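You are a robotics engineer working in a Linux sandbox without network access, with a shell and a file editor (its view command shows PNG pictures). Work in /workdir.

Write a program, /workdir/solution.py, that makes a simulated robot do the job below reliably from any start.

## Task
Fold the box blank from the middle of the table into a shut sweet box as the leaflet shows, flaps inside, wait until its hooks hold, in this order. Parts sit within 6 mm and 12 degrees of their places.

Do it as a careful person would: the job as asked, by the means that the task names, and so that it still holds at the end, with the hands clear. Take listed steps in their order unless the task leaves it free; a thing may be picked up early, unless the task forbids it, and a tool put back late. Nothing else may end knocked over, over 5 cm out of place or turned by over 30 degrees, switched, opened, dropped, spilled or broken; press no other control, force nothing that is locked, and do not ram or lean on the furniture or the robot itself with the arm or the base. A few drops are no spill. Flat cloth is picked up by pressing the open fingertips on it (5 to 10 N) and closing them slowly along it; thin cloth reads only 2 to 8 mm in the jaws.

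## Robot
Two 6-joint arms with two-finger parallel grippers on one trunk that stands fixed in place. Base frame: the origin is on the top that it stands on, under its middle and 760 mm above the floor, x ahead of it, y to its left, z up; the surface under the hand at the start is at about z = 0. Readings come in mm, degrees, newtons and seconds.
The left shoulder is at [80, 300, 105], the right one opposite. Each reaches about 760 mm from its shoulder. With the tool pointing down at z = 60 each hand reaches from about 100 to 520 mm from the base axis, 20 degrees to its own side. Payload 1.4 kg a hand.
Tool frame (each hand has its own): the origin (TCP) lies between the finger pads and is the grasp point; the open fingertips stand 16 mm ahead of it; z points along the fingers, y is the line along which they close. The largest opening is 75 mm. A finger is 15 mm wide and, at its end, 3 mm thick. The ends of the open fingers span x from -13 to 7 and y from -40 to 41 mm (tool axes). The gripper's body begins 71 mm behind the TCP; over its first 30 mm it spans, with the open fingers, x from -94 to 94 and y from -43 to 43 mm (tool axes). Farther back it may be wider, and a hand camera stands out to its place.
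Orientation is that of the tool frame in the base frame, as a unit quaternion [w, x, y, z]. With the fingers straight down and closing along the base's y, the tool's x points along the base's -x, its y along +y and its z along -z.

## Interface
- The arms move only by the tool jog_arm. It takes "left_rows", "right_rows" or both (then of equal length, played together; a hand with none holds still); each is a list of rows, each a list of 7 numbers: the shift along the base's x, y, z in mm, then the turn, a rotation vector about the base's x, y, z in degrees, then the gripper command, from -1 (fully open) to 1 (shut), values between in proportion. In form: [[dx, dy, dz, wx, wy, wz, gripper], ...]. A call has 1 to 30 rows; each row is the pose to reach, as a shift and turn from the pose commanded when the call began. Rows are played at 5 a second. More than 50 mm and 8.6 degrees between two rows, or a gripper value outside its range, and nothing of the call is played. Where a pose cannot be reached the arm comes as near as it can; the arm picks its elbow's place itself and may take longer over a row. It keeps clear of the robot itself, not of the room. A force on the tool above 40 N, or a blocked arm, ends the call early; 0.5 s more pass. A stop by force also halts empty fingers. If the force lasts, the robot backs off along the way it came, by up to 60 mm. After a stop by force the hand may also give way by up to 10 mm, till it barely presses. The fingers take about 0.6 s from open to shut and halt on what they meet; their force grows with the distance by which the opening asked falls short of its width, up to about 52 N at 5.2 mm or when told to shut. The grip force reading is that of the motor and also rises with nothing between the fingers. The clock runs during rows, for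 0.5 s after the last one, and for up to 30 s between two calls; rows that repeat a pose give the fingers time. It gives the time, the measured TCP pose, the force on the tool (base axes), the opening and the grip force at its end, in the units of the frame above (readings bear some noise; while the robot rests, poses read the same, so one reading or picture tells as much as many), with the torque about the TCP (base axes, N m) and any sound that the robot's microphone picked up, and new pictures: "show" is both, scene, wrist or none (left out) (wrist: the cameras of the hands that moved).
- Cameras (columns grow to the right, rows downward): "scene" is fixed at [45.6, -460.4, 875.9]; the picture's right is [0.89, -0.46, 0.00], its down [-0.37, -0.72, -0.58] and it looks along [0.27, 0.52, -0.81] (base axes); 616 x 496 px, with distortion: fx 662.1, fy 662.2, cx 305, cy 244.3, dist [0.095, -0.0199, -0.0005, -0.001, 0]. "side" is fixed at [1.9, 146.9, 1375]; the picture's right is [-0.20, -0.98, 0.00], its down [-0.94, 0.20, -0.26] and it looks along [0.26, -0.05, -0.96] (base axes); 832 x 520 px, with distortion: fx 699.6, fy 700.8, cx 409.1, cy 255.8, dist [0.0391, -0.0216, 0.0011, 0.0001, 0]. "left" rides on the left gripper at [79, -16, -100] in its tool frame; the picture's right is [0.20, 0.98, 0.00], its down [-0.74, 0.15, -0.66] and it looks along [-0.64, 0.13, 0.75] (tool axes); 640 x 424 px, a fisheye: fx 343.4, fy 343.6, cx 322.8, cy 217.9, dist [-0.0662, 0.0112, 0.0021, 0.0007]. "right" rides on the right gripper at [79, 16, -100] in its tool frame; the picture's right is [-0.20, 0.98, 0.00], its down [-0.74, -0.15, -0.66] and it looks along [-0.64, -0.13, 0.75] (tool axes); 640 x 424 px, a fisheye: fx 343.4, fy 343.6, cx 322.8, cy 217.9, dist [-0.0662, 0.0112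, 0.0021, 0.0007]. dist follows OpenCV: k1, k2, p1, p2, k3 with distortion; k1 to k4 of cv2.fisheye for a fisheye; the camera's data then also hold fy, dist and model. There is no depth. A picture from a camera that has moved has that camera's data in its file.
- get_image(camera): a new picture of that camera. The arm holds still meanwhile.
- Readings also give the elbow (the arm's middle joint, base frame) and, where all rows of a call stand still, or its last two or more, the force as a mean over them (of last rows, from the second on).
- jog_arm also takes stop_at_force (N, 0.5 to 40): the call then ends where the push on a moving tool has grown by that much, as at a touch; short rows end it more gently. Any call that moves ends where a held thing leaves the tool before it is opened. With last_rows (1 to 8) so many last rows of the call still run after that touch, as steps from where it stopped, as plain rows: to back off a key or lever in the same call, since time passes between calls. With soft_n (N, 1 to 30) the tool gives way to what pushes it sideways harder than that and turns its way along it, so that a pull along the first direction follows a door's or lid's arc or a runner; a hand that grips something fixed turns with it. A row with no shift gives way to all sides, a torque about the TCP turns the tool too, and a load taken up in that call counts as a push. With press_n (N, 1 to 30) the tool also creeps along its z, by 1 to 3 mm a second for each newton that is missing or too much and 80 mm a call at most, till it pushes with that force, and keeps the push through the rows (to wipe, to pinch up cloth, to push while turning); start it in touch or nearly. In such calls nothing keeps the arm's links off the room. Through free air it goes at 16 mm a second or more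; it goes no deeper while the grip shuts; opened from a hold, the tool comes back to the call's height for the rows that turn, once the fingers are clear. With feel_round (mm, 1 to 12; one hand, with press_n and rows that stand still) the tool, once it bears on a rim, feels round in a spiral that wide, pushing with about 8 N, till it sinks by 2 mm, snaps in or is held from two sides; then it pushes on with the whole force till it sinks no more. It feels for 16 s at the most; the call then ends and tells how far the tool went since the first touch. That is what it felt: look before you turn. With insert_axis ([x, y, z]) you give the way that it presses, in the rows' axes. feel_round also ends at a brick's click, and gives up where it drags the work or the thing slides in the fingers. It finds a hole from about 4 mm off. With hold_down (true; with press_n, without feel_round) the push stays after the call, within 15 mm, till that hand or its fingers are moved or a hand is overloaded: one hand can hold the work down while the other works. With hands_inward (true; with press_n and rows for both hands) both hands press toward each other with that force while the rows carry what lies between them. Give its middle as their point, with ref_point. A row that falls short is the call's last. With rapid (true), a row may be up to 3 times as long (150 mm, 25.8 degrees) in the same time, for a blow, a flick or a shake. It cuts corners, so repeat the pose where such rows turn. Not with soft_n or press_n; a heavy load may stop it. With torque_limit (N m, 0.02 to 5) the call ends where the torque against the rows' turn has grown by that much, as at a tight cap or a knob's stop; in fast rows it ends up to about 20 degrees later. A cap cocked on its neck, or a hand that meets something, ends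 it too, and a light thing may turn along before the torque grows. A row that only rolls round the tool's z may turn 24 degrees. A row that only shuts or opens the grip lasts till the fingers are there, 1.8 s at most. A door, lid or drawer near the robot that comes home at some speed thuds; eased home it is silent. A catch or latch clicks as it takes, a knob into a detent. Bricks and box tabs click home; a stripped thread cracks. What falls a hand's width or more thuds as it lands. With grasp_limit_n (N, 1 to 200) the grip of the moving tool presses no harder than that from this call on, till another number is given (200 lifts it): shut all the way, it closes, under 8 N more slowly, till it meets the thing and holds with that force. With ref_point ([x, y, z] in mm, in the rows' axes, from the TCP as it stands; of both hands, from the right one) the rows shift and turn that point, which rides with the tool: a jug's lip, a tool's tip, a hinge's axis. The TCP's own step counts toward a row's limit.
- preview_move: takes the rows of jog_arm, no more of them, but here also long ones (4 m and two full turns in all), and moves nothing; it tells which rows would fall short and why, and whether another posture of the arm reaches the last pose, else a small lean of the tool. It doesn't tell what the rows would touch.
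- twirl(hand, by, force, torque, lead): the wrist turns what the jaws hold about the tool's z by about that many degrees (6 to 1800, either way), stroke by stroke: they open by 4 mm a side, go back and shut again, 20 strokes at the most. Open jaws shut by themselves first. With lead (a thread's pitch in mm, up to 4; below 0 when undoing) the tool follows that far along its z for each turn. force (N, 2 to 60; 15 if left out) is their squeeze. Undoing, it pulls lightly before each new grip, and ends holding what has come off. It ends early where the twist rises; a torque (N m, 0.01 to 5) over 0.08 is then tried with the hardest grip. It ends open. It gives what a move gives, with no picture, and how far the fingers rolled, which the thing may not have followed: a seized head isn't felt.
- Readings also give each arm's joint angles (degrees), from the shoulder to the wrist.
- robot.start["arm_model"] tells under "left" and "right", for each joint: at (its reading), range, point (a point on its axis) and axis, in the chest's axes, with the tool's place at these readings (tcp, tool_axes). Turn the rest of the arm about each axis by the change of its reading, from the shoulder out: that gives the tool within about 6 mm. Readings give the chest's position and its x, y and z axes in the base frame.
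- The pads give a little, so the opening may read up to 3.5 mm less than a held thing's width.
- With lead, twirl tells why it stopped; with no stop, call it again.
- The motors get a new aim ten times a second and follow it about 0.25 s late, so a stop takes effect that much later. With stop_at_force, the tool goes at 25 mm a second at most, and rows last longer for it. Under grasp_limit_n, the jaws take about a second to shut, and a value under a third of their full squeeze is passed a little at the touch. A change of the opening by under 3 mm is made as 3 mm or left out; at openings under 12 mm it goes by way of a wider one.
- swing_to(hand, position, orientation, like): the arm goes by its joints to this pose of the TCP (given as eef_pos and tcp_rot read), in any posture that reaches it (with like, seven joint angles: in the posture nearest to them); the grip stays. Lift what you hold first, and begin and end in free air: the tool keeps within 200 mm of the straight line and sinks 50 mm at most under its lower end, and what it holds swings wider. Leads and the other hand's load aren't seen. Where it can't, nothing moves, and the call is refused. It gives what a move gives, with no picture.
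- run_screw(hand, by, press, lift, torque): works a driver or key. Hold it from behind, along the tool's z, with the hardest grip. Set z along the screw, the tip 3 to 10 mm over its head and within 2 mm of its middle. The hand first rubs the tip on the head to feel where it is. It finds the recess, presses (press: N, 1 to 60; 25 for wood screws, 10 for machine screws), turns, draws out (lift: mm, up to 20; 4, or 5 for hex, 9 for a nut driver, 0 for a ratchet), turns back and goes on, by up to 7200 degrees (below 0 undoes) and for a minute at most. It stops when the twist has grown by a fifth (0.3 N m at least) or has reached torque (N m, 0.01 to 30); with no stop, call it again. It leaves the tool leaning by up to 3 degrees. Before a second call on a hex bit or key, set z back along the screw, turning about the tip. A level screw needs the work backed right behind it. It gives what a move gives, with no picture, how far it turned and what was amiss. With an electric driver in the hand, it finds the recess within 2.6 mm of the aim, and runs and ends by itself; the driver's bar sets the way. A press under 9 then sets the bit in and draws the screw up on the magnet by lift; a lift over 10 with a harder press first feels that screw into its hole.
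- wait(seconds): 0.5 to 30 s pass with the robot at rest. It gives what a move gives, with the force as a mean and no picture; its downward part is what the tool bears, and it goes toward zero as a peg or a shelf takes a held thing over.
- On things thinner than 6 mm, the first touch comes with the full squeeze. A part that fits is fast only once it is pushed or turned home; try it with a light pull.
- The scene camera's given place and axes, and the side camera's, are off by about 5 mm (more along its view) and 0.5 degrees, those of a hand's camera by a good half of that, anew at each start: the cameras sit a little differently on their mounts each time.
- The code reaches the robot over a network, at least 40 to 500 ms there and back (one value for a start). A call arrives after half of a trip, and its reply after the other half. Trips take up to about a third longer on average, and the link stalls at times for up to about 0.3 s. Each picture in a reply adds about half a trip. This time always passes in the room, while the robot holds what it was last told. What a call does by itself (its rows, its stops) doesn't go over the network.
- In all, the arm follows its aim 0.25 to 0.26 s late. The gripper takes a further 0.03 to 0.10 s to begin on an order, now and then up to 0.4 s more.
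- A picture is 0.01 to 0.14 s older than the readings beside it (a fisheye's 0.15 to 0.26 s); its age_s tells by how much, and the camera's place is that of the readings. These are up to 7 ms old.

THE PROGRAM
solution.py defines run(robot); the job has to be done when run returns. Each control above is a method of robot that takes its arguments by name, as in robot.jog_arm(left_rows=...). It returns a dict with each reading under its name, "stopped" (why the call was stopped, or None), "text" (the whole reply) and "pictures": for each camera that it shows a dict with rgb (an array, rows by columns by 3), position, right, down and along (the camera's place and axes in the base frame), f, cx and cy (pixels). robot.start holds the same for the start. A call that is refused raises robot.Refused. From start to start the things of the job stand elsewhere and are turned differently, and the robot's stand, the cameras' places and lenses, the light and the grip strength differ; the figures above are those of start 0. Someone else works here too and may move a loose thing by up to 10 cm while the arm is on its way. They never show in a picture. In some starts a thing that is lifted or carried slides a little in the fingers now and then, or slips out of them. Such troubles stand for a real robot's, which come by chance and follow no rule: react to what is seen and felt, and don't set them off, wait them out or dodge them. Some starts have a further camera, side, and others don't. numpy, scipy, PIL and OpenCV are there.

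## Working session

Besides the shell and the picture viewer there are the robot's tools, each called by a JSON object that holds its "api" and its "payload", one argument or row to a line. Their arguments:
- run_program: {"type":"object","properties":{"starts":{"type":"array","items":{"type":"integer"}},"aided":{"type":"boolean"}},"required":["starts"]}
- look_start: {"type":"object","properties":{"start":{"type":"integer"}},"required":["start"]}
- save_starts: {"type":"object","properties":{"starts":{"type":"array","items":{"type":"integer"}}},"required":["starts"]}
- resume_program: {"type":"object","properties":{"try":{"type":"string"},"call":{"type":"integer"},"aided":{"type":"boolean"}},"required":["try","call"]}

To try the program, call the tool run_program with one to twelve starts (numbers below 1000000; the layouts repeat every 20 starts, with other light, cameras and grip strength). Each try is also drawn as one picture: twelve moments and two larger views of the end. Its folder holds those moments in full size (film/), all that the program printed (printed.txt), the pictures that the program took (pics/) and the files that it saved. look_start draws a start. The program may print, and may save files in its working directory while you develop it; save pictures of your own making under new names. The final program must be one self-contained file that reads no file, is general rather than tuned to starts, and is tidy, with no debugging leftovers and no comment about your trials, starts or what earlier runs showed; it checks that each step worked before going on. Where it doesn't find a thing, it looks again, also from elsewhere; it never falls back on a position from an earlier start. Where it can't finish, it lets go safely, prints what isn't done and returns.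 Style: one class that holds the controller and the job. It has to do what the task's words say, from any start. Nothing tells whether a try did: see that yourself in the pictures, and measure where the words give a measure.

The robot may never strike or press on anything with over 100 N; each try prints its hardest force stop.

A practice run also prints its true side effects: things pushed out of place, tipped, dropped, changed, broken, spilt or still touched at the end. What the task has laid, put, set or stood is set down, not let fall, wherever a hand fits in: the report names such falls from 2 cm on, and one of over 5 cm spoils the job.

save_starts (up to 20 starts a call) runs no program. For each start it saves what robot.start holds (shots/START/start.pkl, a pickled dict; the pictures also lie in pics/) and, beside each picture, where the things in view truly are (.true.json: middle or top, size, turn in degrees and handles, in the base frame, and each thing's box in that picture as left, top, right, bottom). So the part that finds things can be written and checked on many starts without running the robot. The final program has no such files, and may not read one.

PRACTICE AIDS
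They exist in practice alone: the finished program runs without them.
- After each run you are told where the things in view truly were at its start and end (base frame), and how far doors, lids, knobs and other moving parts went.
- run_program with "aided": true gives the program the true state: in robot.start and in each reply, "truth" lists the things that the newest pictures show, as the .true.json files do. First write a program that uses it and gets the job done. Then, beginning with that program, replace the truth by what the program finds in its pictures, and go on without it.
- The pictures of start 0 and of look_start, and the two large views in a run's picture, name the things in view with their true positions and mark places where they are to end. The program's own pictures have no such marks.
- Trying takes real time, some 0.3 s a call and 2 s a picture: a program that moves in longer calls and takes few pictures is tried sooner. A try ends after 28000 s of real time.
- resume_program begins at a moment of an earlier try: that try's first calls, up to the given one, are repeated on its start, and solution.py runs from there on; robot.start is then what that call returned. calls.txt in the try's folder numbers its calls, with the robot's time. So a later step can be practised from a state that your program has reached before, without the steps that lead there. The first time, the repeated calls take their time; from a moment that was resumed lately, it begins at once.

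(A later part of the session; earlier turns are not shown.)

```bash
cd /workdir; cat dev/core.py
```

```text
"""Folds a sweet box from its blank with two arms."""
import itertools

import cv2
import numpy as np
from scipy.spatial.transform import Rotation

# ---------------------------------------------------------------- geometry


def unit(v):
    v = np.asarray(v, float)
    return v / np.linalg.norm(v)


def rot(v):
    """Rotation matrix of a rotation vector in degrees."""
    return cv2.Rodrigues(np.radians(np.asarray(v, float)))[0]


def rotvec(R):
    return Rotation.from_matrix(R).as_rotvec(degrees=True)


def frame(R=np.eye(3), p=(0, 0, 0)):
    T = np.eye(4)
    T[:3, :3], T[:3, 3] = R, p
    return T


def turn_about(point, v):
    R = rot(v)
    return frame(R, point - R @ point)


def inv(T):
    return frame(T[:3, :3].T, -T[:3, :3].T @ T[:3, 3])


def carry(T, X):
    return np.asarray(X, float) @ T[:3, :3].T + T[:3, 3]


def squared_up(M):
    U, _, V = np.linalg.svd(M)
    return U @ V


def twist(axis, point):
    """Motion of one degree about a line, as (rotation, shift of the origin)."""
    return np.radians(np.r_[axis, np.cross(point, axis)])


def shift(axis):
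    return np.r_[0, 0, 0, axis]


def sin(a):
    return np.sin(np.radians(a))


def cos(a):
    return np.cos(np.radians(a))


def project(cam, X):
    """Points in camera axes to pixels."""
    k, x, y, z = cam['dist'], X[..., 0], X[..., 1], X[..., 2]
    if cam['model'] == 'fisheye':
        r = np.hypot(x, y) + 1e-9
        t = np.arctan2(r, z)
        s = t * np.polyval([k[3], k[2], k[1], k[0], 1], t * t) / r
    else:
        z = np.maximum(z, 1)
        s = np.polyval([k[1], k[0], 1], np.minimum((x * x + y * y) / z ** 2, 1)) / z
    return np.stack([cam['f'] * x * s + cam['cx'], cam['fy'] * y * s + cam['cy']], -1)


def rays(cam, px):
    """Pixels to directions in camera axes."""
    k = cam['dist']
    a, b = (px[..., 0] - cam['cx']) / cam['f'], (px[..., 1] - cam['cy']) / cam['fy']
    d = t = np.hypot(a, b) + 1e-9
    fisheye = cam['model'] == 'fisheye'
    for _ in range(8):
        t = d / np.polyval([k[3], k[2], k[1], k[0], 1] if fisheye else [k[1], k[0], 1], t * t)
    t = t if fisheye else np.arctan(t)
    return np.stack([a / d * np.sin(t), b / d * np.sin(t), np.cos(t)], -1)


def sample(image, px, how=cv2.INTER_LINEAR):
    return cv2.remap(image, px[..., 0].astype(np.float32), px[..., 1].astype(np.float32), how)


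# ---------------------------------------------------------------- the blank
# Box axes: u along the floor, v toward the lid, z up. The end at +u is "R", that at -u is "L".
# A panel is (parent, point on its crease, outward direction, outline) on the flat blank.

def blank_panels():
    ear = [(113 + 11 * cos(a), 87 + 11 * sin(a)) for a in np.linspace(-45, 130, 7)]
    hook = [(90.3, 55.3), (130.5, 57), (130.5, 63.5), (117.5, 76), *ear, (103, 93.5), (90.3, 104)]

    def strip(u, v0, v1):
        return [(-u, v0), (u, v0), (u, v1), (-u, v1)]

    panels = {'floor': (None, (0, 0), (0, 1), strip(89, -54, 54)),
              'front': ('floor', (0, -54), (0, -1), strip(90.3, -54, -104)),
              'back': ('floor', (0, 54), (0, 1), strip(90.3, 54, 104.3)),
              'lid': ('back', (0, 104.3), (0, 1), strip(87, 104.3, 210.3)),
              'tuck': ('lid', (0, 210.3), (0, 1), strip(85.5, 210.3, 240))}
    at_each_end = {'end': ('floor', [(89, -53), (138, -53), (138, 53), (89, 53)]),
                   'fhook': ('front', [(u, -v) for u, v in hook]),
                   'bhook': ('back', hook),
                   'side': ('lid', [(87, 106), (124, 114.5), (124, 201.5), (87, 209.5)]),
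                   'corner': ('tuck', [(85.5, 211), (125.5, 218), (125.5, 238), (85.5, 240)])}
    for end, s in (('R', 1), ('L', -1)):
        for name, (parent, outline) in at_each_end.items():
            panels[name + end] = (parent, (s * outline[0][0], 0), (s, 0), [(s * u, v) for u, v in outline])
    return panels


PANELS = blank_panels()
PANEL = {name: i for i, name in enumerate(PANELS)}
PARENT = [PANEL.get(p[0], -1) for p in PANELS.values()]
HINGE = np.array([[*p[1], 0] for p in PANELS.values()], float)
AXIS = np.array([[p[2][1], -p[2][0], 0] for p in PANELS.values()], float)
OUTLINE = [np.array(p[3], float) for p in PANELS.values()]
CARRIED_BY = np.zeros((len(PANELS), len(PANELS)), bool)
for _i in range(1, len(PANELS)):
    CARRIED_BY[_i] = CARRIED_BY[PARENT[_i]] | (np.arange(len(PANELS)) == _i)
RIM, CREASE, SLIT = range(3)


def edge_points(step=4.0):
    """Points on all edges of the flat blank: panel, kind, place, tangent, inward direction."""
    rows = []

    def add(i, a, b, kind, inward):
        count, t = max(1, round(np.linalg.norm(b - a) / step)), unit(b - a)
        for f in (np.arange(count) + 0.5) / count:
            rows.append([i, kind, *(a + f * (b - a)), 0, *t, 0, -inward * t[1], inward * t[0], 0])

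    for i, P in enumerate(OUTLINE):
        Q = np.roll(P, -1, 0)
        inward = np.sign((P[:, 0] * Q[:, 1] - P[:, 1] * Q[:, 0]).sum())
        for a, b in zip(P, Q):
            on = [j for j in range(1, len(PANELS))
                  if abs(np.cross(np.c_[[a, b], [0, 0]] - HINGE[j], AXIS[j])).max() < 0.1]
            if not any(PARENT[j] == i for j in on):
                add(i, a, b, CREASE if i in on else RIM, inward)
    for (end, s), t in itertools.product((('R', 1), ('L', -1)), (1, -1)):
        add(PANEL['end' + end], np.array([110 * s, 27 * t]), np.array([128 * s, 41.7 * t]), SLIT, 1)
    r = np.array(rows)
    return r[:, 0].astype(int), r[:, 1].astype(int), r[:, 2:5], r[:, 5:8], r[:, 8:11]


EDGE_PANEL, EDGE_KIND, EDGE_PLACE, EDGE_TANGENT, EDGE_INWARD = edge_points()


def panel_frames(box, angles):
    T = [box]
    for i in range(1, len(PANELS)):
        T.append(T[PARENT[i]] @ turn_about(HINGE[i], AXIS[i] * angles[i]))
    return np.array(T)


def first_hit(T, D):
    """How far the rays D go to the nearest panel (frames T in camera axes); inf for a miss."""
    best = np.full(len(D), np.inf)
    for F, a in zip(T, OUTLINE):
        o, d = -F[:3, 3] @ F[:3, :3], D @ F[:3, :3]
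        t = -o[2] / np.where(abs(d[:, 2]) < 1e-9, 1e-9, d[:, 2])
        p = o[:2] + t[:, None] * d[:, :2]
        k = np.flatnonzero((t > 0) & (t < best) & (p > a.min(0)).all(1) & (p < a.max(0)).all(1))
        b, x, y = np.roll(a, -1, 0), p[k, :1], p[k, 1:]
        crossing = a[:, 0] + (y - a[:, 1]) * (b[:, 0] - a[:, 0]) / (b[:, 1] - a[:, 1] + 1e-9)
        k = k[(((a[:, 1] > y) != (b[:, 1] > y)) & (x < crossing)).sum(1) % 2 == 1]
        best[k] = t[k]
    return best


# ---------------------------------------------------------------- the robot

HANDS = ('left', 'right')
JOINTS = [0, 1, 3, 4, 5, 6]
TIP = frame(p=(0, 0, 16))
OPEN = 75.0
BALL = np.array([unit(v) for v in itertools.product((-1, 0, 1), repeat=3) if any(v)])


def hand_hulls(width):
    """Convex parts of a hand, in the frame of its fingertips."""
    hulls = []
    for s in (1, -1):
        cuts = [[[x, s * (width / 2 + y), -back] for x, y in ((7, 0), (7, thick), (7 - wide, 0), (7 - wide, 0.6 * thick))]
                for back, wide, thick in ((0, 10, 1.7), (27, 34, 6.5), (50, 61, 16), (67, 98, 23), (88, 101, 23))]
        hulls += [np.array(a + b) for a, b in zip(cuts, cuts[1:])]
    return hulls + [np.array(list(itertools.product((-94, 10), (-45, 45), (-76, -116))), float)]


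class Halt(Exception):
    """A step could not be done."""


# Parts of the estimated state: the box's pose and crease angles; for each arm its joint offsets,
# the shift and tilt of its base and the mount of its camera; the place of the fixed camera.
POSE, ANGLES = slice(0, 6), slice(6, 21)
ARM = {'left': 21, 'right': 38}
MOUNT = {'left': 32, 'right': 49, 'scene': 55}
STATE = 61
CARD_Z = 1.2


class BoxFolder:
    def __init__(self, robot):
        self.robot = robot
        self.now = dict(robot.start)
        self.model = {}
        for hand in HANDS:
            m, chest = robot.start['arm_model'][hand], np.array(robot.start['chest position'])
            self.model[hand] = dict(
                at=np.array(m['at'])[JOINTS], range=np.array(m['range'])[JOINTS],
                point=np.array(m['point'])[JOINTS] + chest, axis=np.array([unit(m['axis'][j]) for j in JOINTS]),
                tool=frame(squared_up(np.array(m['tool_axes']).T), np.array(m['tcp']) + chest) @ TIP)
        self.aim = {hand: self.joints(hand) for hand in HANDS}
        self.width = {hand: OPEN for hand in HANDS}
        self.heard = []
        self.views = []
        self.x = np.zeros(STATE)
        self.x[5] = CARD_Z
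        self.x[ANGLES] = [0, 35, 0, 0, 30] + [30] * 10
        arm = [2.5] * 6 + [7, 7, 7, 1, 1] + [0.4] * 3 + [3, 3, 4]
        self.P = np.diag(np.array([0.2, 0.2, 30, 100, 100, 0.3] + [1e-3, 20, 3, 3] + [20] * 11
                                  + arm + arm + [0.5] * 3 + [5, 5, 8]) ** 2)

    # ------------------------------------------------------------ kinematics

    def chain(self, hand, q):
        """Fingertip frame, and a point and the direction of each joint's axis."""
        m, T, points, axes = self.model[hand], np.eye(4), [], []
        for point, axis, angle in zip(m['point'], m['axis'], q - m['at']):
            points.append(carry(T, point))
            axes.append(T[:3, :3] @ axis)
            T = T @ turn_about(point, axis * angle)
        return T @ m['tool'], np.array(points), np.array(axes)

    def joints(self, hand):
        return np.array(self.now[hand + '_joint angles'])[JOINTS]

    def read_pose(self, hand):
        w, *xyz = self.now[hand + '_tcp_rot']
        return frame(Rotation.from_quat([*xyz, w]).as_matrix(), self.now[hand + '_eef_pos']) @ TIP

    def true_chain(self, hand, q, x=None):
        """Like chain, for where the arm truly is at the readings q."""
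        c = (self.x if x is None else x)[ARM[hand]:]
        base = frame(p=c[6:9]) @ turn_about(self.model[hand]['point'][0], [c[9], c[10], 0])
        T, points, axes = self.chain(hand, q + c[:6])
        return base @ T, carry(base, points), axes @ base[:3, :3].T

    def pose(self, hand):
        return self.true_chain(hand, self.joints(hand))[0]

    def solve(self, hand, goal, seed=None):
        """Joint readings that truly bring the fingertips to goal; None if out of reach."""
        low, high = (self.model[hand]['range'] + [1.5, -1.5]).T
        toward = goal[:2, 3] - self.model[hand]['point'][0, :2]
        heading = np.degrees(np.arctan2(toward[1], toward[0]))
        for q in [seed] if seed is not None else [[-heading, 10, 80, 50, 90, r] for r in (0, 90, -90)]:
            for _ in range(40):
                T, points, axes = self.true_chain(hand, np.array(q, float))
                miss = np.r_[goal[:3, 3] - T[:3, 3], 150 * np.radians(rotvec(goal[:3, :3] @ T[:3, :3].T))]
                if abs(miss).max() < 0.03:
                    return np.array(q, float)
                J = np.vstack([np.cross(axes, T[:3, 3] - points).T, 150 * axes.T])
                step = np.degrees(np.linalg.solve(J.T @ J + 25 * np.eye(6), J.T @ miss))
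                q = np.clip(q + step * min(1, 25 / abs(step).max()), low, high)
        return None

    # ------------------------------------------------------------ seeing

    @property
    def box(self):
        return self.box_frame(self.x)

    @staticmethod
    def box_frame(x):
        return frame(rot([x[0], x[1], 0]) @ rot([0, 0, x[2]]), x[3:6])

    def angle(self, name):
        return self.x[ANGLES][PANEL[name]]

    def loosen(self, index, spread, value=None):
        """Forgets what is known of one number of the state."""
        self.views = []
        self.P[index, :] = self.P[:, index] = 0
        self.P[index, index] = spread ** 2
        if value is not None:
            self.x[index] = value

    def expect(self, spread, **angles):
        for name, value in angles.items():
            self.loosen(ANGLES.start + PANEL[name], spread, value)

    def disturb(self, slide, turn, lift=0.3, tilt=0.3):
        """The box may have moved by so much."""
        for i, spread in ((0, tilt), (1, tilt), (5, lift)):
            self.loosen(i, spread, CARD_Z if i == 5 else 0)
        self.P[[2, 3, 4], [2, 3, 4]] += np.array([turn, slide, slide]) ** 2

    def camera(self, view, x):
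        """A view's camera frame in state x, and the motion that each number of the state gives it."""
        name, i = view['name'], MOUNT[view['name']]
        C, motion = view['given'], np.zeros((STATE, 6))
        if name in HANDS:
            T, points, axes = self.true_chain(name, view['q'], x)
            C = T @ inv(view['read']) @ C
            motion[ARM[name]:i] = ([twist(a, p) for a, p in zip(axes, points)] + [shift(e) for e in np.eye(3)]
                                   + [twist(e, points[0]) for e in np.eye(3)[:2]])
        C = C @ frame(rot(x[i:i + 3]), x[i + 3:i + 6])
        motion[i:i + 6] = [twist(e, C[:3, 3]) for e in C[:3, :3].T] + [shift(e) for e in C[:3, :3].T]
        return C, motion

    def make_view(self, name, cam):
        """A picture's brightness, its likeness to card, and where the robot does not hide it."""
        view = dict(name=name, cam=cam, given=frame(
            squared_up(np.column_stack([cam['right'], cam['down'], cam['along']])), cam['position']))
        if name in HANDS:
            view.update(q=self.joints(name), read=self.read_pose(name))
        rgb = cam['rgb'].astype(np.float32)
        red, green, blue = cv2.split(np.log(cv2.GaussianBlur(rgb, (0, 0), 1.1) + 10))
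        view['card'] = np.clip((green - blue - 0.5 * np.maximum(red - green - 0.45, 0) - 0.01) / 0.24, 0, 1)
        view['light'] = np.log(cv2.GaussianBlur(rgb.mean(2), (0, 0), 0.9) + 10)
        free = view['free'] = np.zeros(red.shape, np.uint8)
        free[3:-3, 3:-3] = 1
        if name in HANDS:
            free &= cv2.circle(np.zeros_like(free), (round(cam['cx']), round(cam['cy'])), 335, 1, -1)
        to_camera = inv(self.camera(view, self.x)[0])
        for hand in HANDS:
            T, points, _ = self.true_chain(hand, self.joints(hand))
            hulls = [carry(T, h) for h in hand_hulls(self.now[hand + '_width'])]
            if hand != name:
                links = [*points, carry(T, [-44, 0, -116])]
                hulls += [np.vstack([a + 42 * BALL, b + 42 * BALL]) for a, b in zip(links, links[1:])]
                eye = carry(T, [89, -18 if hand == 'left' else 18, -127])
                hulls.append(np.vstack([eye + 26 * BALL, carry(T, [0, 0, -116]) + 12 * BALL]))
            for h in hulls:
                f = np.linspace(0, 1, 4)[:, None, None, None]
                X = carry(to_camera, (f * h[:, None] + (1 - f) * h[None]).reshape(-1, 3))
                X = X[X[:, 2] > 0.1 * np.linalg.norm(X, axis=1)]
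                if len(X) > 2:
                    hull = cv2.convexHull(project(cam, X).round().astype(np.int32))
                    cv2.fillConvexPoly(free, hull, 0)
                    cv2.polylines(free, [hull], True, 0, 21 if name in HANDS else 9)
        return view

    @staticmethod
    def edge_scores(view, T, reach, wanted=True):
        """For the edge points in sight: how much the picture looks like such an edge, across it."""
< truncated lines 360-369 >
...(wanted & (X[:, 2] > 0.3 * far) & (scale > 0.25)
                           & (sample(view['free'], p[:, None], cv2.INTER_NEAREST)[:, 0] > 0))
        k = k[first_hit(T, X[k]) > 1 - 2.5 / far[k]]
        if len(k) < 2:
            return None
        X, p, n, along, scale, kind = X[k], p[k], n[k], along[k], scale[k], EDGE_KIND[k]
        within, beyond, farther = np.isfinite(first_hit(T, rays(cam, np.vstack(
            [p + n * o for o in (-3, 2.5, min(reach, 6) + 1)])))).reshape(3, -1)
        outline = within & ~beyond & ~farther & (kind != SLIT)
        fold = ~within & beyond & farther & (kind == CREASE)
        across = np.arange(-reach - 3, reach + 3.5)
        grid = (p[:, None, None] + n[:, None, None] * across[None, :, None, None]
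                + (along * np.clip(1.4 * scale, 1, 3.5)[:, None])[:, None, None] * np.linspace(-1, 1, 5)[:, None])

        def profile(image):
            a = sample(image, grid.reshape(len(k), -1, 2)).reshape(len(k), -1, 5).mean(2)
            return {d: a[:, 3 + d:len(across) - 3 + d] for d in range(-3, 4)}

        c, light, free = profile(view['card']), profile(view['light']), profile(view['free'])
        step = (c[-1] + c[-2] - c[1] - c[2]) / 2
        ridge = light[0] - (light[-2] + light[2] + light[-3] + light[3]) / 4
        sharp = abs(light[-1] - light[1])
        on_card = (np.minimum(c[-3], c[3]) > 0.25) & (within & beyond)[:, None]
        inner = np.choose(kind[:, None], [np.maximum(1.5 * ridge - 0.5 * sharp, sharp) / 0.04,
                                          np.maximum(2.2 * ridge - 0.5 * sharp, 0.8 * sharp) / 0.03, -ridge / 0.03])
        score = np.select([outline[:, None], fold[:, None], on_card],
                          [step * (3.75 + 5 * np.minimum(sharp, 0.25)), -5 * step, inner])
        score = np.maximum(score, 0) * (np.minimum(free[-3], free[3]) > 0.9)
        return dict(k=k, X=X, p=p, n=n, scale=scale, outline=outline | fold, inner=within & beyond, score=score)

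    def find_edges(self, view, T, reach):
        """Adds how far from its expected place each edge point is seen, and a weight."""
        m = self.edge_scores(view, T, reach)
        if m:
            S, across = m['score'], np.arange(-reach, reach + 0.5)
            peak = np.zeros(S.shape, bool)
            peak[:, 1:-1] = (S[:, 1:-1] >= S[:, :-2]) & (S[:, 1:-1] > S[:, 2:])
            j = (np.minimum(S, 2.5 + 0.1 * S) * peak * np.exp(-(across / reach) ** 2)).argmax(1)
            i, j = np.arange(len(S)), np.clip(j, 1, len(across) - 2)
            a, b, c = S[i, j - 1], S[i, j], S[i, j + 1]
            m['offset'] = across[j] + np.clip(0.5 * (a - c) / np.minimum(a - 2 * b + c, -1e-6), -0.5, 0.5)
            m['weight'] = (np.where(m['outline'], 1, 0.7 if reach <= 6 else 0.25)
                           * (peak[i, j] & (b > 1)) * np.minimum(m['scale'], 1))
        return m

    def linearise(self, views, x, reach):
        """Rows d(offset)/d(state, each camera's own wobble), offsets and weights."""
        panels = panel_frames(self.box_frame(x), x[ANGLES])
        box = ([twist(e, x[3:6]) for e in np.eye(3)] + [shift(e) for e in np.eye(3)]
               + [twist(F[:3, :3] @ a, carry(F, p)) for F, a, p in zip(panels, AXIS, HINGE)])
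        out = []
        for i, view in enumerate(views):
            C, motion = self.camera(view, x)
            pivot, own = carry(C, [0, 0, 130]), slice(STATE + 6 * i, STATE + 6 * i + 6)
            C = frame(p=x[own][3:]) @ turn_about(pivot, x[own][:3]) @ C
            m = view['edges'] = self.find_edges(view, inv(C) @ panels, reach)
            view['panels'] = inv(C) @ panels
            if not m:
                continue
            g = np.stack([((project(view['cam'], m['X'] + 0.01 * e) - m['p']) * m['n']).sum(1) / 0.01
                          for e in np.eye(3)], 1) @ C[:3, :3].T
            h = np.hstack([np.cross(carry(C, m['X']), g), g])
            J = np.zeros((len(h), len(x)))
            J[:, :STATE] = -h @ motion.T
            J[:, :ANGLES.stop] = h @ np.array(box).T
            J[:, ANGLES] *= CARRIED_BY[EDGE_PANEL[m['k']]]
            J[:, own] = -h @ np.array([twist(e, pivot) for e in np.eye(3)] + [shift(e) for e in np.eye(3)]).T
            out.append((J, m['offset'], m['weight']))
        return [np.concatenate(part) for part in zip(*out)]

    def fit(self, start, reaches):
        """The state that fits the views best, its covariance and the share of the outline that is seen."""
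        views, wobble = self.views, np.zeros(6 * len(self.views))
        prior, x = np.r_[self.prior[0], wobble], np.r_[start, wobble]
        known = np.diag(np.r_[np.zeros(STATE), np.tile([0.3] * 3 + [0.9] * 3, len(views)) ** -2.0])
        known[:STATE, :STATE] = np.linalg.inv(self.prior[1])
        for reach in reaches:
            rows = self.linearise(views, x, reach)
            if not rows:
                return *self.prior, 0.0
            (J, offset, weight), spread, step = rows, max(reach / 4, 1), np.zeros(len(x))
            for widen in (2.5, 1, 1, 1, 1, 1):
                w = weight / (1 + ((offset - J @ step) / (widen * spread)) ** 2) ** 2 / (2 * spread) ** 2
                H = J.T @ (J * w[:, None]) + known
                step = np.linalg.solve(H, J.T @ (w * offset) - known @ (x - prior))
            x += step
        self.linearise(views, x, 4)
        found = [((m['weight'] > 0) & (abs(m['offset']) < 2))[m['outline']] for m in (v['edges'] for v in views) if m]
        return x[:STATE], np.linalg.inv(H)[:STATE, :STATE], sum(f.sum() for f in found) / (10 + sum(map(len, found)))

    def scan_angles(self, x):
        """Tries each doubtful crease over its range and keeps the angle whose edges are seen best."""
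        x = x.copy()
        boxes = [view['panels'][0] for view in self.views]
        angles, expected = x[ANGLES], self.prior[0][ANGLES]
        for i, spread in enumerate(np.sqrt(np.diag(self.prior[1])[ANGLES])):
            if spread < 4:
                continue
            trials, merits = [angles[i], *np.arange(-3 * spread, 3 * spread, 3.5) + expected[i]], []
            for angles[i] in trials:
                merit = -((angles[i] - expected[i]) / spread) ** 2
                for view, box in zip(self.views, boxes):
                    m = self.edge_scores(view, panel_frames(box, angles), 2, EDGE_PANEL == i)
                    if m:
                        merit += ((np.clip(m['score'].max(1), 0, 2) - 0.8) * np.minimum(m['scale'], 1)
                                  * np.where(m['outline'], 1, 0.5 * m['inner'])).sum()
                merits.append(merit)
            angles[i] = trials[np.argmax(merits)]
        return x

    def absorb(self, views, anywhere=False):
        """Updates the state from new views; gives the share of the outline that is seen where it should be."""
        if not self.views:
            self.prior = self.x.copy(), self.P.copy()
        self.views += views
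        start = self.x
        for view in views if anywhere else []:
            _, *place = self.search(view, 70, range(-15, 16, 3))
            start = start + self.state_for(view, place) - self.x
        x, _, _ = self.fit(start, (20, 14, 10, 7, 5))
        self.x, self.P, share = self.fit(self.scan_angles(x), (7, 5, 4, 4))
        return share

    def search(self, view, span, turns, allowed=None):
        """Where the box's shadow on the table, as the camera casts it, best covers card: (score, yaw, x, y)."""
        C, cell, size = self.camera(view, self.x)[0], 3.0, 100
        count = size + round(span / cell)
        axis = np.arange(-count, count + 1) * cell
        X = carry(inv(C), np.dstack([*np.meshgrid(self.x[3] + axis, self.x[4] + axis), np.zeros((len(axis),) * 2)]))
        px = project(view['cam'], X)
        seen = sample(view['free'], px, cv2.INTER_NEAREST) * (X[..., 2] > 0.3 * np.linalg.norm(X, axis=2))
        evidence = (np.clip(3 * sample(view['card'], px) - 1.3, -1, 1) * seen).astype(np.float32)
        places = axis[size:-size]
        mask = 1 if allowed is None else allowed(*np.meshgrid(self.x[3] + places, self.x[4] + places))
        best = (0.0, *self.x[2:5])
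        for yaw in self.x[2] + np.array(turns):
            shadow = np.zeros((2 * size + 1,) * 2, np.uint8)
            for F, outline in zip(panel_frames(frame(rot([0, 0, yaw]), self.x[3:6]), self.x[ANGLES]), OUTLINE):
                ray = carry(F, np.c_[outline, np.zeros(len(outline))]) - C[:3, 3]
                ground = C[:2, 3] + ray[:, :2] * C[2, 3] / np.maximum(-ray[:, 2:], 10)
                cv2.fillPoly(shadow, [((ground - self.x[3:5]) / cell + size).round().astype(np.int32)], 1)
            inner, outer = cv2.erode(shadow, np.ones((11, 11))), cv2.dilate(shadow, np.ones((11, 11)))
            template = (2.0 * shadow - 0.7 * inner - outer).astype(np.float32)
            score = cv2.matchTemplate(evidence, template, cv2.TM_CCORR) * mask / abs(template).sum()
            row, column = np.unravel_index(score.argmax(), score.shape)
            best = max(best, (score.max(), yaw, self.x[3] + places[column], self.x[4] + places[row]))
        return best

    def state_for(self, view, place):
        """The likeliest state in which this view shows the box at place (yaw, x, y)."""
        to_place = np.zeros((3, 6))
        to_place[0, 2] = np.degrees(1)
        to_place[1:] = np.array([np.r_[np.cross(self.x[3:6], e), e] for e in np.eye(3)[:2]])
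        J = -to_place @ self.camera(view, self.x)[1].T
        J[:, 2:5] = np.eye(3)
        return self.x + self.P @ J.T @ np.linalg.solve(J @ self.P @ J.T + np.eye(3), np.array(place) - self.x[2:5])

    # ------------------------------------------------------------ moving

    def call(self, tool, **arguments):
        reply = getattr(self.robot, tool)(**arguments)
        self.now.update(reply)
        self.heard += [line for line in reply['text'].lower().split('\n') if line.startswith('heard')]
        return reply

    def aimed(self, hand):
        return self.true_chain(hand, self.aim[hand])[0]

    def play(self, steps, hold=0, **options):
        """Plays steps, for each hand a list of (joints, opening). False if that was stopped."""
        steps = {hand: s + s[-1:] * (hold + max(map(len, steps.values())) - len(s)) for hand, s in steps.items()}
        for first in range(0, max(map(len, steps.values())), 30):
            rows = {}
            for hand, s in steps.items():
                A = self.chain(hand, self.aim[hand])[0] @ inv(TIP)
                poses = [(self.chain(hand, q)[0] @ inv(TIP), w) for q, w in s[first:first + 30]]
                rows[hand + '_rows'] = [np.r_[T[:3, 3] - A[:3, 3], rotvec(T[:3, :3] @ A[:3, :3].T),
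                                              np.clip(1 - 2 * w / OPEN, -1, 1)].tolist() for T, w in poses]
            reply = self.call('jog_arm', show='none', **rows, **options)
            short = 'out of reach' in reply['text']
            stopped = reply['stopped'] or short
            for hand, s in steps.items():
                self.aim[hand], self.width[hand] = s[first:first + 30][-1]
                if stopped:
                    self.aim[hand] = self.joints(hand)
            if short:
                raise Halt('an arm fell short of its way')
            if stopped:
                return False
        return True

    def move(self, paths, speed=12, turn=6, **options):
        """Takes the hands through their way points (frame, opening) in straight lines, at speed mm a row."""
        paths = {hand: [(self.aimed(hand), self.width[hand])] + list(path) for hand, path in paths.items()}
        steps = {hand: [(self.aim[hand], self.width[hand])] for hand in paths}
        for k in range(1, max(map(len, paths.values()))):
            legs = {hand: (*path[min(k, len(path)) - 1], *path[min(k, len(path) - 1)]) for hand, path in paths.items()}
            count = max(int(np.ceil(max(np.linalg.norm(B[:3, 3] - A[:3, 3]) / speed, abs(b - a) / (2 * speed), 1,
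                                        np.linalg.norm(rotvec(B[:3, :3] @ A[:3, :3].T)) / turn)))
                        for A, a, B, b in legs.values())
            for (hand, (A, a, B, b)), f in itertools.product(legs.items(), np.arange(1, count + 1) / count):
                T = frame(rot(f * rotvec(B[:3, :3] @ A[:3, :3].T)) @ A[:3, :3], A[:3, 3] + f * (B[:3, 3] - A[:3, 3]))
                q = self.solve(hand, T, steps[hand][-1][0])
                if q is None:
                    raise Halt(f'the {hand} hand cannot reach {T[:3, 3].round()}')
                steps[hand].append((q, a + f * (b - a)))
        return self.play({hand: s[1:] for hand, s in steps.items()}, **options)

    def room(self, hand, q):
        """How far a posture is from the joints' ends (degrees) and from the robot's body (thirds of mm)."""
        if q is None:
            return -1
        T, points, _ = self.chain(hand, q)
        low, high = self.model[hand]['range'].T
        eye, wrist = carry(T, [[89, 0, -127], [-44, 0, -140]])
        trunk = np.linalg.norm(np.vstack([points[3:], eye, wrist])[:, :2], axis=1).min() - 75
        own_arm = np.linalg.norm(eye - np.vstack([np.linspace(points[0], points[1], 3),
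                                                  np.linspace(points[1], points[2], 9)]), axis=1).min() - 85
        return min((q - low).min(), (high - q).min(), trunk / 3, own_arm / 3)

    def travel(self, paths, **options):
        """Takes the hands through way points in free air, by their joints; a wrist turns over out in the open."""
        steps = {}
        for hand, path in paths.items():
            q, w, steps[hand] = self.aim[hand], self.width[hand], []
            for T, width in path:
                goal = self.solve(hand, T)
                if goal is None:
                    raise Halt(f'the {hand} hand cannot reach {T[:3, 3].round()}')
                stations = [goal]
                if min(self.room(hand, a) for a in np.linspace(q, goal, 12)[1:-1]) < 0:
                    stations = [np.r_[(q[0] + goal[0]) / 2, 10, 88, 70, 90, a[5]] for a in (q, goal)] + [goal]
                for goal in stations:
                    marks = [self.chain(hand, a)[0] for a in np.linspace(q, goal, 7)]
                    count = int(np.ceil(6 * max(max(np.linalg.norm(B[:3, 3] - A[:3, 3]) / 36, 0.1,
                                                    np.linalg.norm(rotvec(B[:3, :3] @ A[:3, :3].T)) / 8.2)
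                                                for A, B in zip(marks, marks[1:]))))
                    steps[hand] += [(q + f * (goal - q), w + f * (width - w)) for f in np.arange(1, count + 1) / count]
                    q, w = goal, width
        return self.play(steps, **options)

    def look(self, *cameras, anywhere=False):
        self.call('wait', seconds=0.5)
        views = [self.make_view(name, self.call('get_image', camera=name)['pictures'][name]) for name in cameras]
        return self.absorb(views, anywhere)
```

```bash
cd /workdir; cat dev/job.py; cat dev/harness.py; cat solution.py; cat tmp/dry.py
```

```text
from core import *
HOME=np.array([-90.,278.,0.])
SIDE={'left':-1,'right':1}
END={'left':'L','right':'R'}
OTHER={'left':'right','right':'left'}
def tool(tip,z,x):
    z=unit(z); y=unit(np.cross(z,x)); return frame(np.column_stack([np.cross(y,z),y,z]),tip)
def back_off(T,d): return T@frame(p=[0,0,-d])
def raised(T,d): return frame(p=[0,0,d])@T
class Job(BoxFolder):
    def flat(self): return frame(rot([0,0,self.x[2]]),[*self.x[3:5],0])
    def at(self,hand,tip,z,x,width):
        m=np.array([SIDE[hand],1,1])
        return self.flat()@tool(m*tip,m*z,m*x),width
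    def panel(self,name,**angles):
        A=self.x[ANGLES].copy()
        for n,a in angles.items(): A[PANEL[n]]=a
        return panel_frames(raised(self.flat(),CARD_Z),A)[PANEL[name]]
    def park(self,hand):
        return tool([280,-SIDE[hand]*250,150],[.2,0,-1],[-1,0,0]),OPEN
    def find(self):
        if self.dry:
            self.x[2:5]=getattr(self,'dry0',(9,290,-10)); self.x[ANGLES]=A0; return
        self.x[3:5]=310,0
        v=self.make_view('scene',self.now['pictures']['scene'])
        s=self.search(v,220,range(-180,180,6)); self.x[2:5]=s[1:]; self.P[[2,3,4],[2,3,4]]=[25,144,144]
    def viewpoint(self,hand,target,heading,lean,distance,roll=0):
        z=rot([0,0,heading])@[sin(lean),0,-cos(lean)]
        T=tool([0,0,0],z,rot([0,0,heading])@[-cos(lean),0,-sin(lean)])@frame(rot([0,0,roll]))
        T[:3,3]=target-carry(T,np.array([79,0,-116])+distance*unit([-.55,0,.83]))
        return T,OPEN
    def survey(self,first=False):
        c=carry(self.box,[0,60 if first else 20,0])
        for k,(head,lean,dist) in enumerate(((40,10,310),(85,5,280))):
            self.travel({h:[self.viewpoint(h,c+[0,-SIDE[h]*60,0],SIDE[h]*head,lean,dist)] for h in HANDS})
            self.look(*HANDS,anywhere=k==0 and first)
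    def take(self,grips,extra=10,width=28):
        """grips: {hand:(panel,G)}"""
        def poses():
            return {h:self.panel(n,**{n:self.angle(n)+extra})@G for h,(n,G) in grips.items()}
        self.travel({h:[(raised(back_off(T,45),35),OPEN)] for h,T in poses().items()})
        self.look(*grips)
        self.move({h:[(back_off(T,35),width),(T,width)] for h,T in poses().items()},speed=14)
        self.move({h:[(T,0)] for h,T in poses().items()},hold=2)
        self.expect(2,**{n:self.angle(n)+extra for n,_ in grips.values()})
    def swing(self,grips,to,**o):
        self.move({h:[(self.panel(n,**{n:a})@G,0) for a in np.linspace(self.angle(n),to,2+int(abs(to-self.angle(list(grips.values())[0][0]))/12))[1:]] for h,(n,G) in grips.items()},turn=7,**o)
        self.expect(2,**{n:to for n,_ in grips.values()})
    def let_go(self,hands,width=24,back=45,up=35):
        P={h:self.aimed(h) for h in hands}
        self.move({h:[(T,width),(T,width),(T,width),(back_off(T,back),width),(raised(back_off(T,back),up),OPEN)] for h,T in P.items()},speed=18)
    def place(self):
        for _ in range(4):
            d=HOME-self.x[2:5]; d[0]=(d[0]+180)%360-180
            if abs(d[0])<4 and np.hypot(*d[1:])<12: return
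            middle=np.array([0,68,0.]); c0=carry(self.flat(),middle); c1=carry(frame(rot([0,0,HOME[0]]),[*HOME[1:],0]),middle)
            n=int(max(abs(d[0])/6,np.linalg.norm(c1-c0)/15))+2
            moves=[frame(p=(c1-c0)*[f**(1+abs(d[0])/50),f,0])@turn_about(c0,[0,0,d[0]*f]) for f in np.linspace(0,1,n)]
            best=None
            for hand,(sx,lean) in itertools.product(HANDS,((1,45),(1,25),(1,0),(-1,0))):
                s=SIDE[hand]; G=tool([0,-80,0],[-s*sin(lean),cos(lean),0],[s*sx,0,0])
                low=self.panel('front',front=self.angle('front')+8)@G; T=raised(self.panel('front',front=68)@G,3)
                room=lambda M:min(self.room(hand,self.solve(hand,M@x)) for x in (T,low,raised(back_off(low,45),35)))
                k=-1; worst=99
                while k<n-1:
                    r=room(moves[k+1])
                    if r<5: break
                    k+=1; worst=min(worst,r)
                if best is None or k+worst/100>best[0]: best=k+worst/100,k,hand,G
            _,k,hand,G=best; grips={hand:('front',G)}
            self.note('place',hand,k,n,G[:3,0],G[:3,2])
            self.travel({OTHER[hand]:[self.park(OTHER[hand])]})
            rest=self.angle('front'); B0=self.flat()
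            self.take(grips,8,24); self.swing(grips,68)
            T=self.aimed(hand); goal=moves[k]@B0; fix=B0@inv(self.flat())
            self.move({hand:[(raised(M@frame(rot(rotvec(fix[:3,:3])*f),fix[:3,3]*f)@T,3),0) for M,f in zip(moves[:k+1],np.linspace(0,1,k+1))]},speed=25,turn=8)
            self.x[2:5]=rotvec(goal[:3,:3])[2],*goal[:2,3]
            self.swing(grips,rest); self.let_go([hand]); self.disturb(5,3); self.expect(4,front=rest)
            self.look(hand); self.tell('placed')
    def end_grip(self,hand,lean=0,v=0):
        s=SIDE[hand]; return 'end'+END[hand],tool([s*116,v,0],[-s*cos(lean),sin(lean),0],[0,-1,0])
    def front_grip(self,hand,lean=45,u=35):
        s=SIDE[hand]; return 'front',tool([s*u,-80,0],[-s*sin(lean),cos(lean),0],[s,0,0])
    def end_walls(self):
        grips={h:self.end_grip(h) for h in HANDS}
        self.take(grips,11); self.tell('ends taken')
        self.swing(grips,92); self.tell('ends up'); self.shot('scene')
        self.swing(grips,52); self.let_go(HANDS); self.disturb(3,2); self.expect(6,endL=47,endR=47)
        self.look(*HANDS); self.tell('ends done')
    def straddle(self,hand,p1,p2,z,lean=52):
        m=np.array([SIDE[hand],1,1]); a,b=np.r_[p1,z]*m,np.r_[p2,z]*m; y=unit(a-b)
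        out=np.cross(y,[0,0,1])*SIDE[hand]
        T=tool((a+b)/2,-out*sin(lean)-[0,0,cos(lean)],out)@frame(p=[3,0,0])
        return self.flat()@T,np.linalg.norm(a-b)
from viz import A0
import os,sys,time,copy
from viz import *
from scipy.spatial import ConvexHull
def cyl(a,b,r,n=10):
    a,b=np.array(a,float),np.array(b,float); d=unit(b-a); e=unit(np.cross(d,[.3,.5,.8])); f=np.cross(d,e)
    ring=[r*(e*cos(t)+f*sin(t)) for t in np.arange(n)*360/n]; return np.vstack([a+ring,b+ring])
def parts(j,hand,q,w):
    T,P,A=j.true_chain(hand,q); out=[('f' if i<6 else 'rack',carry(T,h)) for i,h in enumerate(hand_hulls(w))]
    y=-18 if hand=='left' else 18
    out.append(('motor',carry(T,cyl([-44,0,-116],[-44,0,-200],32))))
    out.append(('cam',carry(T,np.array([89,y,-127])+19*BALL)))
    out.append(('stalk',carry(T,cyl([-12,0,-135],[89,y,-127],8,6))))
    out.append(('w5',cyl(P[4]+A[4]*15,P[4]-A[4]*70,34)))
    out.append(('w4',np.vstack([cyl(P[3]-A[3]*38,P[3]+A[3]*38,34),cyl(P[4]+A[4]*15,P[4]-A[4]*40,30)])))
    out.append(('fore',cyl(P[2],P[3],38))); out.append(('upper',cyl(P[1],P[2],36)))
    return out
def surf(H):
    f=np.linspace(0,1,6)[:,None,None]; s=ConvexHull(H).simplices; e=np.vstack([s[:,:2],s[:,1:],s[:,::2]])
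    return (f*H[e[:,0]]+(1-f)*H[e[:,1]]).reshape(-1,3)
def sdist(H,X):
    eq=ConvexHull(H).equations; return (X@eq[:,:3].T+eq[:,3]).max(1).min()
def panel_pts():
    out=[]
    for i,P in enumerate(OUTLINE):
        g=np.mgrid[P[:,0].min():P[:,0].max():5,P[:,1].min():P[:,1].max():5].reshape(2,-1).T
        g=g[[cv2.pointPolygonTest(P.astype(np.float32),tuple(map(float,x)),False)>=0 for x in g]]
        out.append(np.vstack([np.c_[g,np.zeros(len(g))],EDGE_PLACE[EDGE_PANEL==i]]))
    return out
PP=panel_pts()
POLE=cyl([0,0,0],[0,0,900],27); FOOT=cyl([0,0,0],[0,0,100],52)
def clear(j,cfg,box=True,lim=12):
    """cfg {hand:(q,w)} -> {pair: distance} under lim"""
    out={}; H={h:parts(j,h,*cfg[h]) for h in HANDS}
    def put(k,d):
        if d<lim: out[k]=min(out.get(k,1e9),d)
    near=lambda a,b:np.maximum(a.min(0)-b.max(0),b.min(0)-a.max(0)).max()<lim
    F=panel_frames(j.box,j.x[ANGLES]); X=[carry(f,p) for f,p in zip(F,PP)]
    for h in HANDS:
        for n,a in H[h]:
            if n!='upper': put(f'{h[0]}.{n}/table',a[:,2].min())
            for o in (POLE,FOOT):
                if near(a,o): put(f'{h[0]}.{n}/pole',sdist(o,surf(a)))
            if n in('f','rack','cam','motor'):
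                for nm,o in (('base',cyl([60,300*(1 if h=='left' else -1),0],[60,300*(1 if h=='left' else -1),140],48)),H[h][-1]):
                    if near(a,o): put(f'{h[0]}.{n}/{nm}',sdist(o,surf(a)))
            if box:
                for name,x in zip(PANELS,X):
                    if near(a,x): put(f'{h[0]}.{n}/{name}',sdist(a,x))
    for n,a in H['left']:
        for m,b in H['right']:
            if near(a,b): put(f'l.{n}/r.{m}',min(sdist(a,surf(b)),sdist(b,surf(a))))
    return out
def sketch(j,cfg=None,eye=(-1,-.5,.7),size=480,sc=1.1,text='',at=None):
    cfg=cfg or {h:(j.aim[h],j.width[h]) for h in HANDS}
    d=-unit(eye); r=unit(np.cross(d,[0,0,1])); dn=np.cross(d,r); R=np.array([r,dn,d]); c=carry(j.box,[0,0,80] if at is None else at)
    tris=[]
    for F,P,n in zip(panel_frames(j.box,j.x[ANGLES]),OUTLINE,PANELS):
        X=carry(F,np.c_[P,np.zeros(len(P))]); tris.append((X,(120,170,210) if n[:-1] not in('fhook','bhook','corner') else (90,140,230),True))
    for h in HANDS:
        for n,a in parts(j,h,*cfg[h]):
            hull=ConvexHull(a)
            for s,e in zip(hull.simplices,hull.equations):
                if e[:3]@d<0: tris.append((a[s],(200,120,90) if h=='left' else (110,180,110),False))
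    im=np.full((size,size,3),245,np.uint8); Z=np.full((size,size),1e9); yy,xx=np.mgrid[:size,:size]
    for X,col,edge in tris:
        Y=(X-c)@R.T*sc; p=Y[:,:2]+size/2; n=np.linalg.svd(Y-Y.mean(0))[2][2]
        if abs(n[2])<.02: continue
        m=np.zeros((size,size),np.uint8); cv2.fillPoly(m,[p.round().astype(np.int32)],1)
        if edge: cv2.polylines(m,[p.round().astype(np.int32)],True,2)
        z=Y[0,2]-((xx-p[0,0])*n[0]+(yy-p[0,1])*n[1])/n[2]; k=(m>0)&(z<Z); Z[k]=z[k]
        im[k]=np.array(col)*(.55+.45*abs(n@unit([.3,.5,.8]))); im[k&(m==2)]=30
    cv2.putText(im,text,(4,16),0,.5,(0,0,200),1); return im
def truth_state(r):
    T=[t for t in r.get('truth',[]) if -290<t['centre'][1]<270 and t['centre'][0]<515]
    b=[t for t in T if t['name']=='box blank']; out={TRUE[t['name']]:t['now'] for t in T if t['name'] in TRUE}
    return (b[0] if b else None),out
class DryRobot:
    Refused=RuntimeError
    def __init__(s): s.start=Fake(0).start
class Harness:
    dry=False; n=0; verbose=True; frames=None
    def say(s,*a):
        t=' '.join(str(x) for x in a)
        if s.dry: print(t)
        else: open('full.txt','a').write(t+'\n')
    def note(s,*a):
        print(*a)
        if not s.dry: s.say('==',*a)
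    def save(s):
        if not s.dry:
            os.makedirs('st',exist_ok=True)
            pickle.dump({k:v for k,v in s.__dict__.items() if k not in('robot','views','now')}|{'now':{k:v for k,v in s.now.items() if k!='pictures'},'views':[]},open(f'st/{s.n}.pkl','wb'))
    def resume(s,run,n):
        s.__dict__.update(pickle.load(open(f'/workdir/runs/{run}/st/{n}.pkl','rb')))
        s.views=[]
    def call(s,tool,**a):
        if s.dry: return
        s.save()
        r=super().call(tool,**a); s.n+=1
        if 'truth' in r:
            b,t=truth_state(r); s.tr=getattr(s,'tr',{})|t; s.fresh=t
            if b: s.tb=b
        if tool=='get_image': return r
        for l in r['text'].split('\n'):
            if l and not (l.startswith(('t:','left_','right_','chest')) or 'joints allow' in l): s.say('    >',l[:250])
        if r['stopped']: s.note(f'#{s.n} STOPPED',r['stopped'][:200])
        return r
    def tell(s,tag=''):
        if s.dry: return
        b=getattr(s,'tb',None)
        s.note(f"#{s.n} t={s.now['t']} {tag}",'T:',(b['centre'],round((b['yaw']+270)%360-180),b['tilt']) if b else '',' '.join(f'{k}={v:.0f}' for k,v in getattr(s,'fresh',{}).items()),'|',' '.join(h[7:] for h in s.heard[getattr(s,'nh',0):]))
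        s.nh=len(s.heard)
    def play(s,steps,hold=0,**o):
        if s.dry:
            N=max(map(len,steps.values())); worst={}
            for i in sorted({*range(0,N,2),N-1}):
                cfg={h:steps[h][min(i,len(steps[h])-1)] if h in steps else (s.aim[h],s.width[h]) for h in HANDS}
                for k,d in clear(s,cfg,box=s.boxcheck).items(): worst[k]=min(worst.get(k,99),d)
            for h in steps: s.aim[h],s.width[h]=steps[h][-1]
            mg=min(np.minimum(q-s.model[h]['range'][:,0],s.model[h]['range'][:,1]-q).min() for h in steps for q,_ in steps[h])
            s.time=getattr(s,'time',0)+(N+hold)*.2+.8
            print(f'  {sys._getframe(2).f_code.co_name}:{sys._getframe(2).f_lineno} {"".join(h[0] for h in steps)} rows {N} margin {mg:.0f}',' '.join(f'{k}={d:.0f}' for k,d in sorted(worst.items(),key=lambda x:x[1])[:9]))
            return True
        ok=super().play(steps,hold,**o)
        t=f"#{s.n} t={s.now['t']} {sys._getframe(2).f_code.co_name}:{sys._getframe(2).f_lineno}"
        for h in steps:
            E=inv(s.box)@s.pose(h); A=inv(s.box)@s.aimed(h)
            t+=f" | {h[0]} at {E[:3,3]} err {E[:3,3]-A[:3,3]} {rotvec(E[:3,:3]@A[:3,:3].T)} F {np.array(s.now[h+'_force'])@s.box[:3,:3]} w {s.now[h+'_width']}"
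        s.say(t)
        if getattr(s,'fresh',None): s.say('      T:',s.tb['centre'] if hasattr(s,'tb') else '',' '.join(f'{k}={v:.0f}' for k,v in s.fresh.items()))
        return ok
    boxcheck=True
    def look(s,*c,**k):
        if s.dry: s.snap('look'); s.time=getattr(s,'time',0)+1.5; return .9
        t=time.time(); q=super().look(*c,**k); os.makedirs('ov',exist_ok=True)
        for v in s.views[-len(c):]: cv2.imwrite(f"ov/{s.n:03d}_{v['name']}.jpg",overlay(v,1,f'{q:.2f}'))
        sd=np.sqrt(np.diag(s.P))[ANGLES]
        s.say(f'#{s.n} look {c} share {q:.2f} pose',s.x[POSE],'true',getattr(s,'tb',{}).get('centre'),' '.join(f"{n}={s.angle(n):.0f}"+(f"({s.tr[n]:.0f})" if n in getattr(s,'fresh',{}) else '')+('?' if sd[i]>3 else '') for i,n in enumerate(PANELS) if i),f'{time.time()-t:.1f}s')
        return q
    def snap(s,text=''):
        if s.dry:
            if s.frames is not None: s.frames.append((text,copy.deepcopy({k:getattr(s,k) for k in('x','aim','width')})))
    def shot(s,*cams):
        if s.dry: return s.snap('shot')
        os.makedirs('ov',exist_ok=True)
        for c in cams: cv2.imwrite(f'ov/{s.n+1:03d}_{c}.jpg',s.call('get_image',camera=c)['pictures'][c]['rgb'][...,::-1])
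    def pose(s,h): return s.aimed(h) if s.dry else super().pose(h)

def start(cls,robot):
    if 'arm_model' not in robot.start:
        j=cls(DryRobot()); j.robot=robot
    else: j=cls(robot)
    try: j.script()
    except Halt as e: j.note('HALT',e)
    j.save()
import sys; sys.path.insert(0,'/workdir/dev')
from harness import *
from job import *
class Dev(Harness,Job):
    def script(s):
        s.resume('012_start0',78); h='right'; S=lambda *a,**k:s.straddle(h,*a,**k)
        s.move({h:[S([100,2],[100,-22],34)]},speed=3); s.tell('off')
        s.move({h:[S([140,2],[150,-60],60)]}); s.tell('off'); s.shot(h)
        s.let_go(['left']); s.tell('free'); s.shot('left')
        s.call('wait',seconds=5); s.tell('wait')
def run(robot): start(Dev,robot)
import sys; sys.path.insert(0,'dev'); sys.path.insert(0,'.')
from harness import *
import solution
j=solution.Dev(DryRobot()); j.dry=True; j.frames=[]
try: j.script()
except Halt as e: print('HALT',e); j.snap('halt')
print('time',j.time)
sel=[int(a) for a in sys.argv[1].split(',')] if len(sys.argv)>1 else []
eyes=eval(sys.argv[2]) if len(sys.argv)>2 else [(-1,-.5,.7)]
ims=[]
for i in sel:
    t,st=j.frames[i]; j.__dict__.update(st)
    for e in eyes: ims.append(sketch(j,eye=e,text=f'{i} {t}'))
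print([f'{i}:{t}' for i,(t,_) in enumerate(j.frames)])
if ims: sheet(ims,min(3,len(ims)),1)
```

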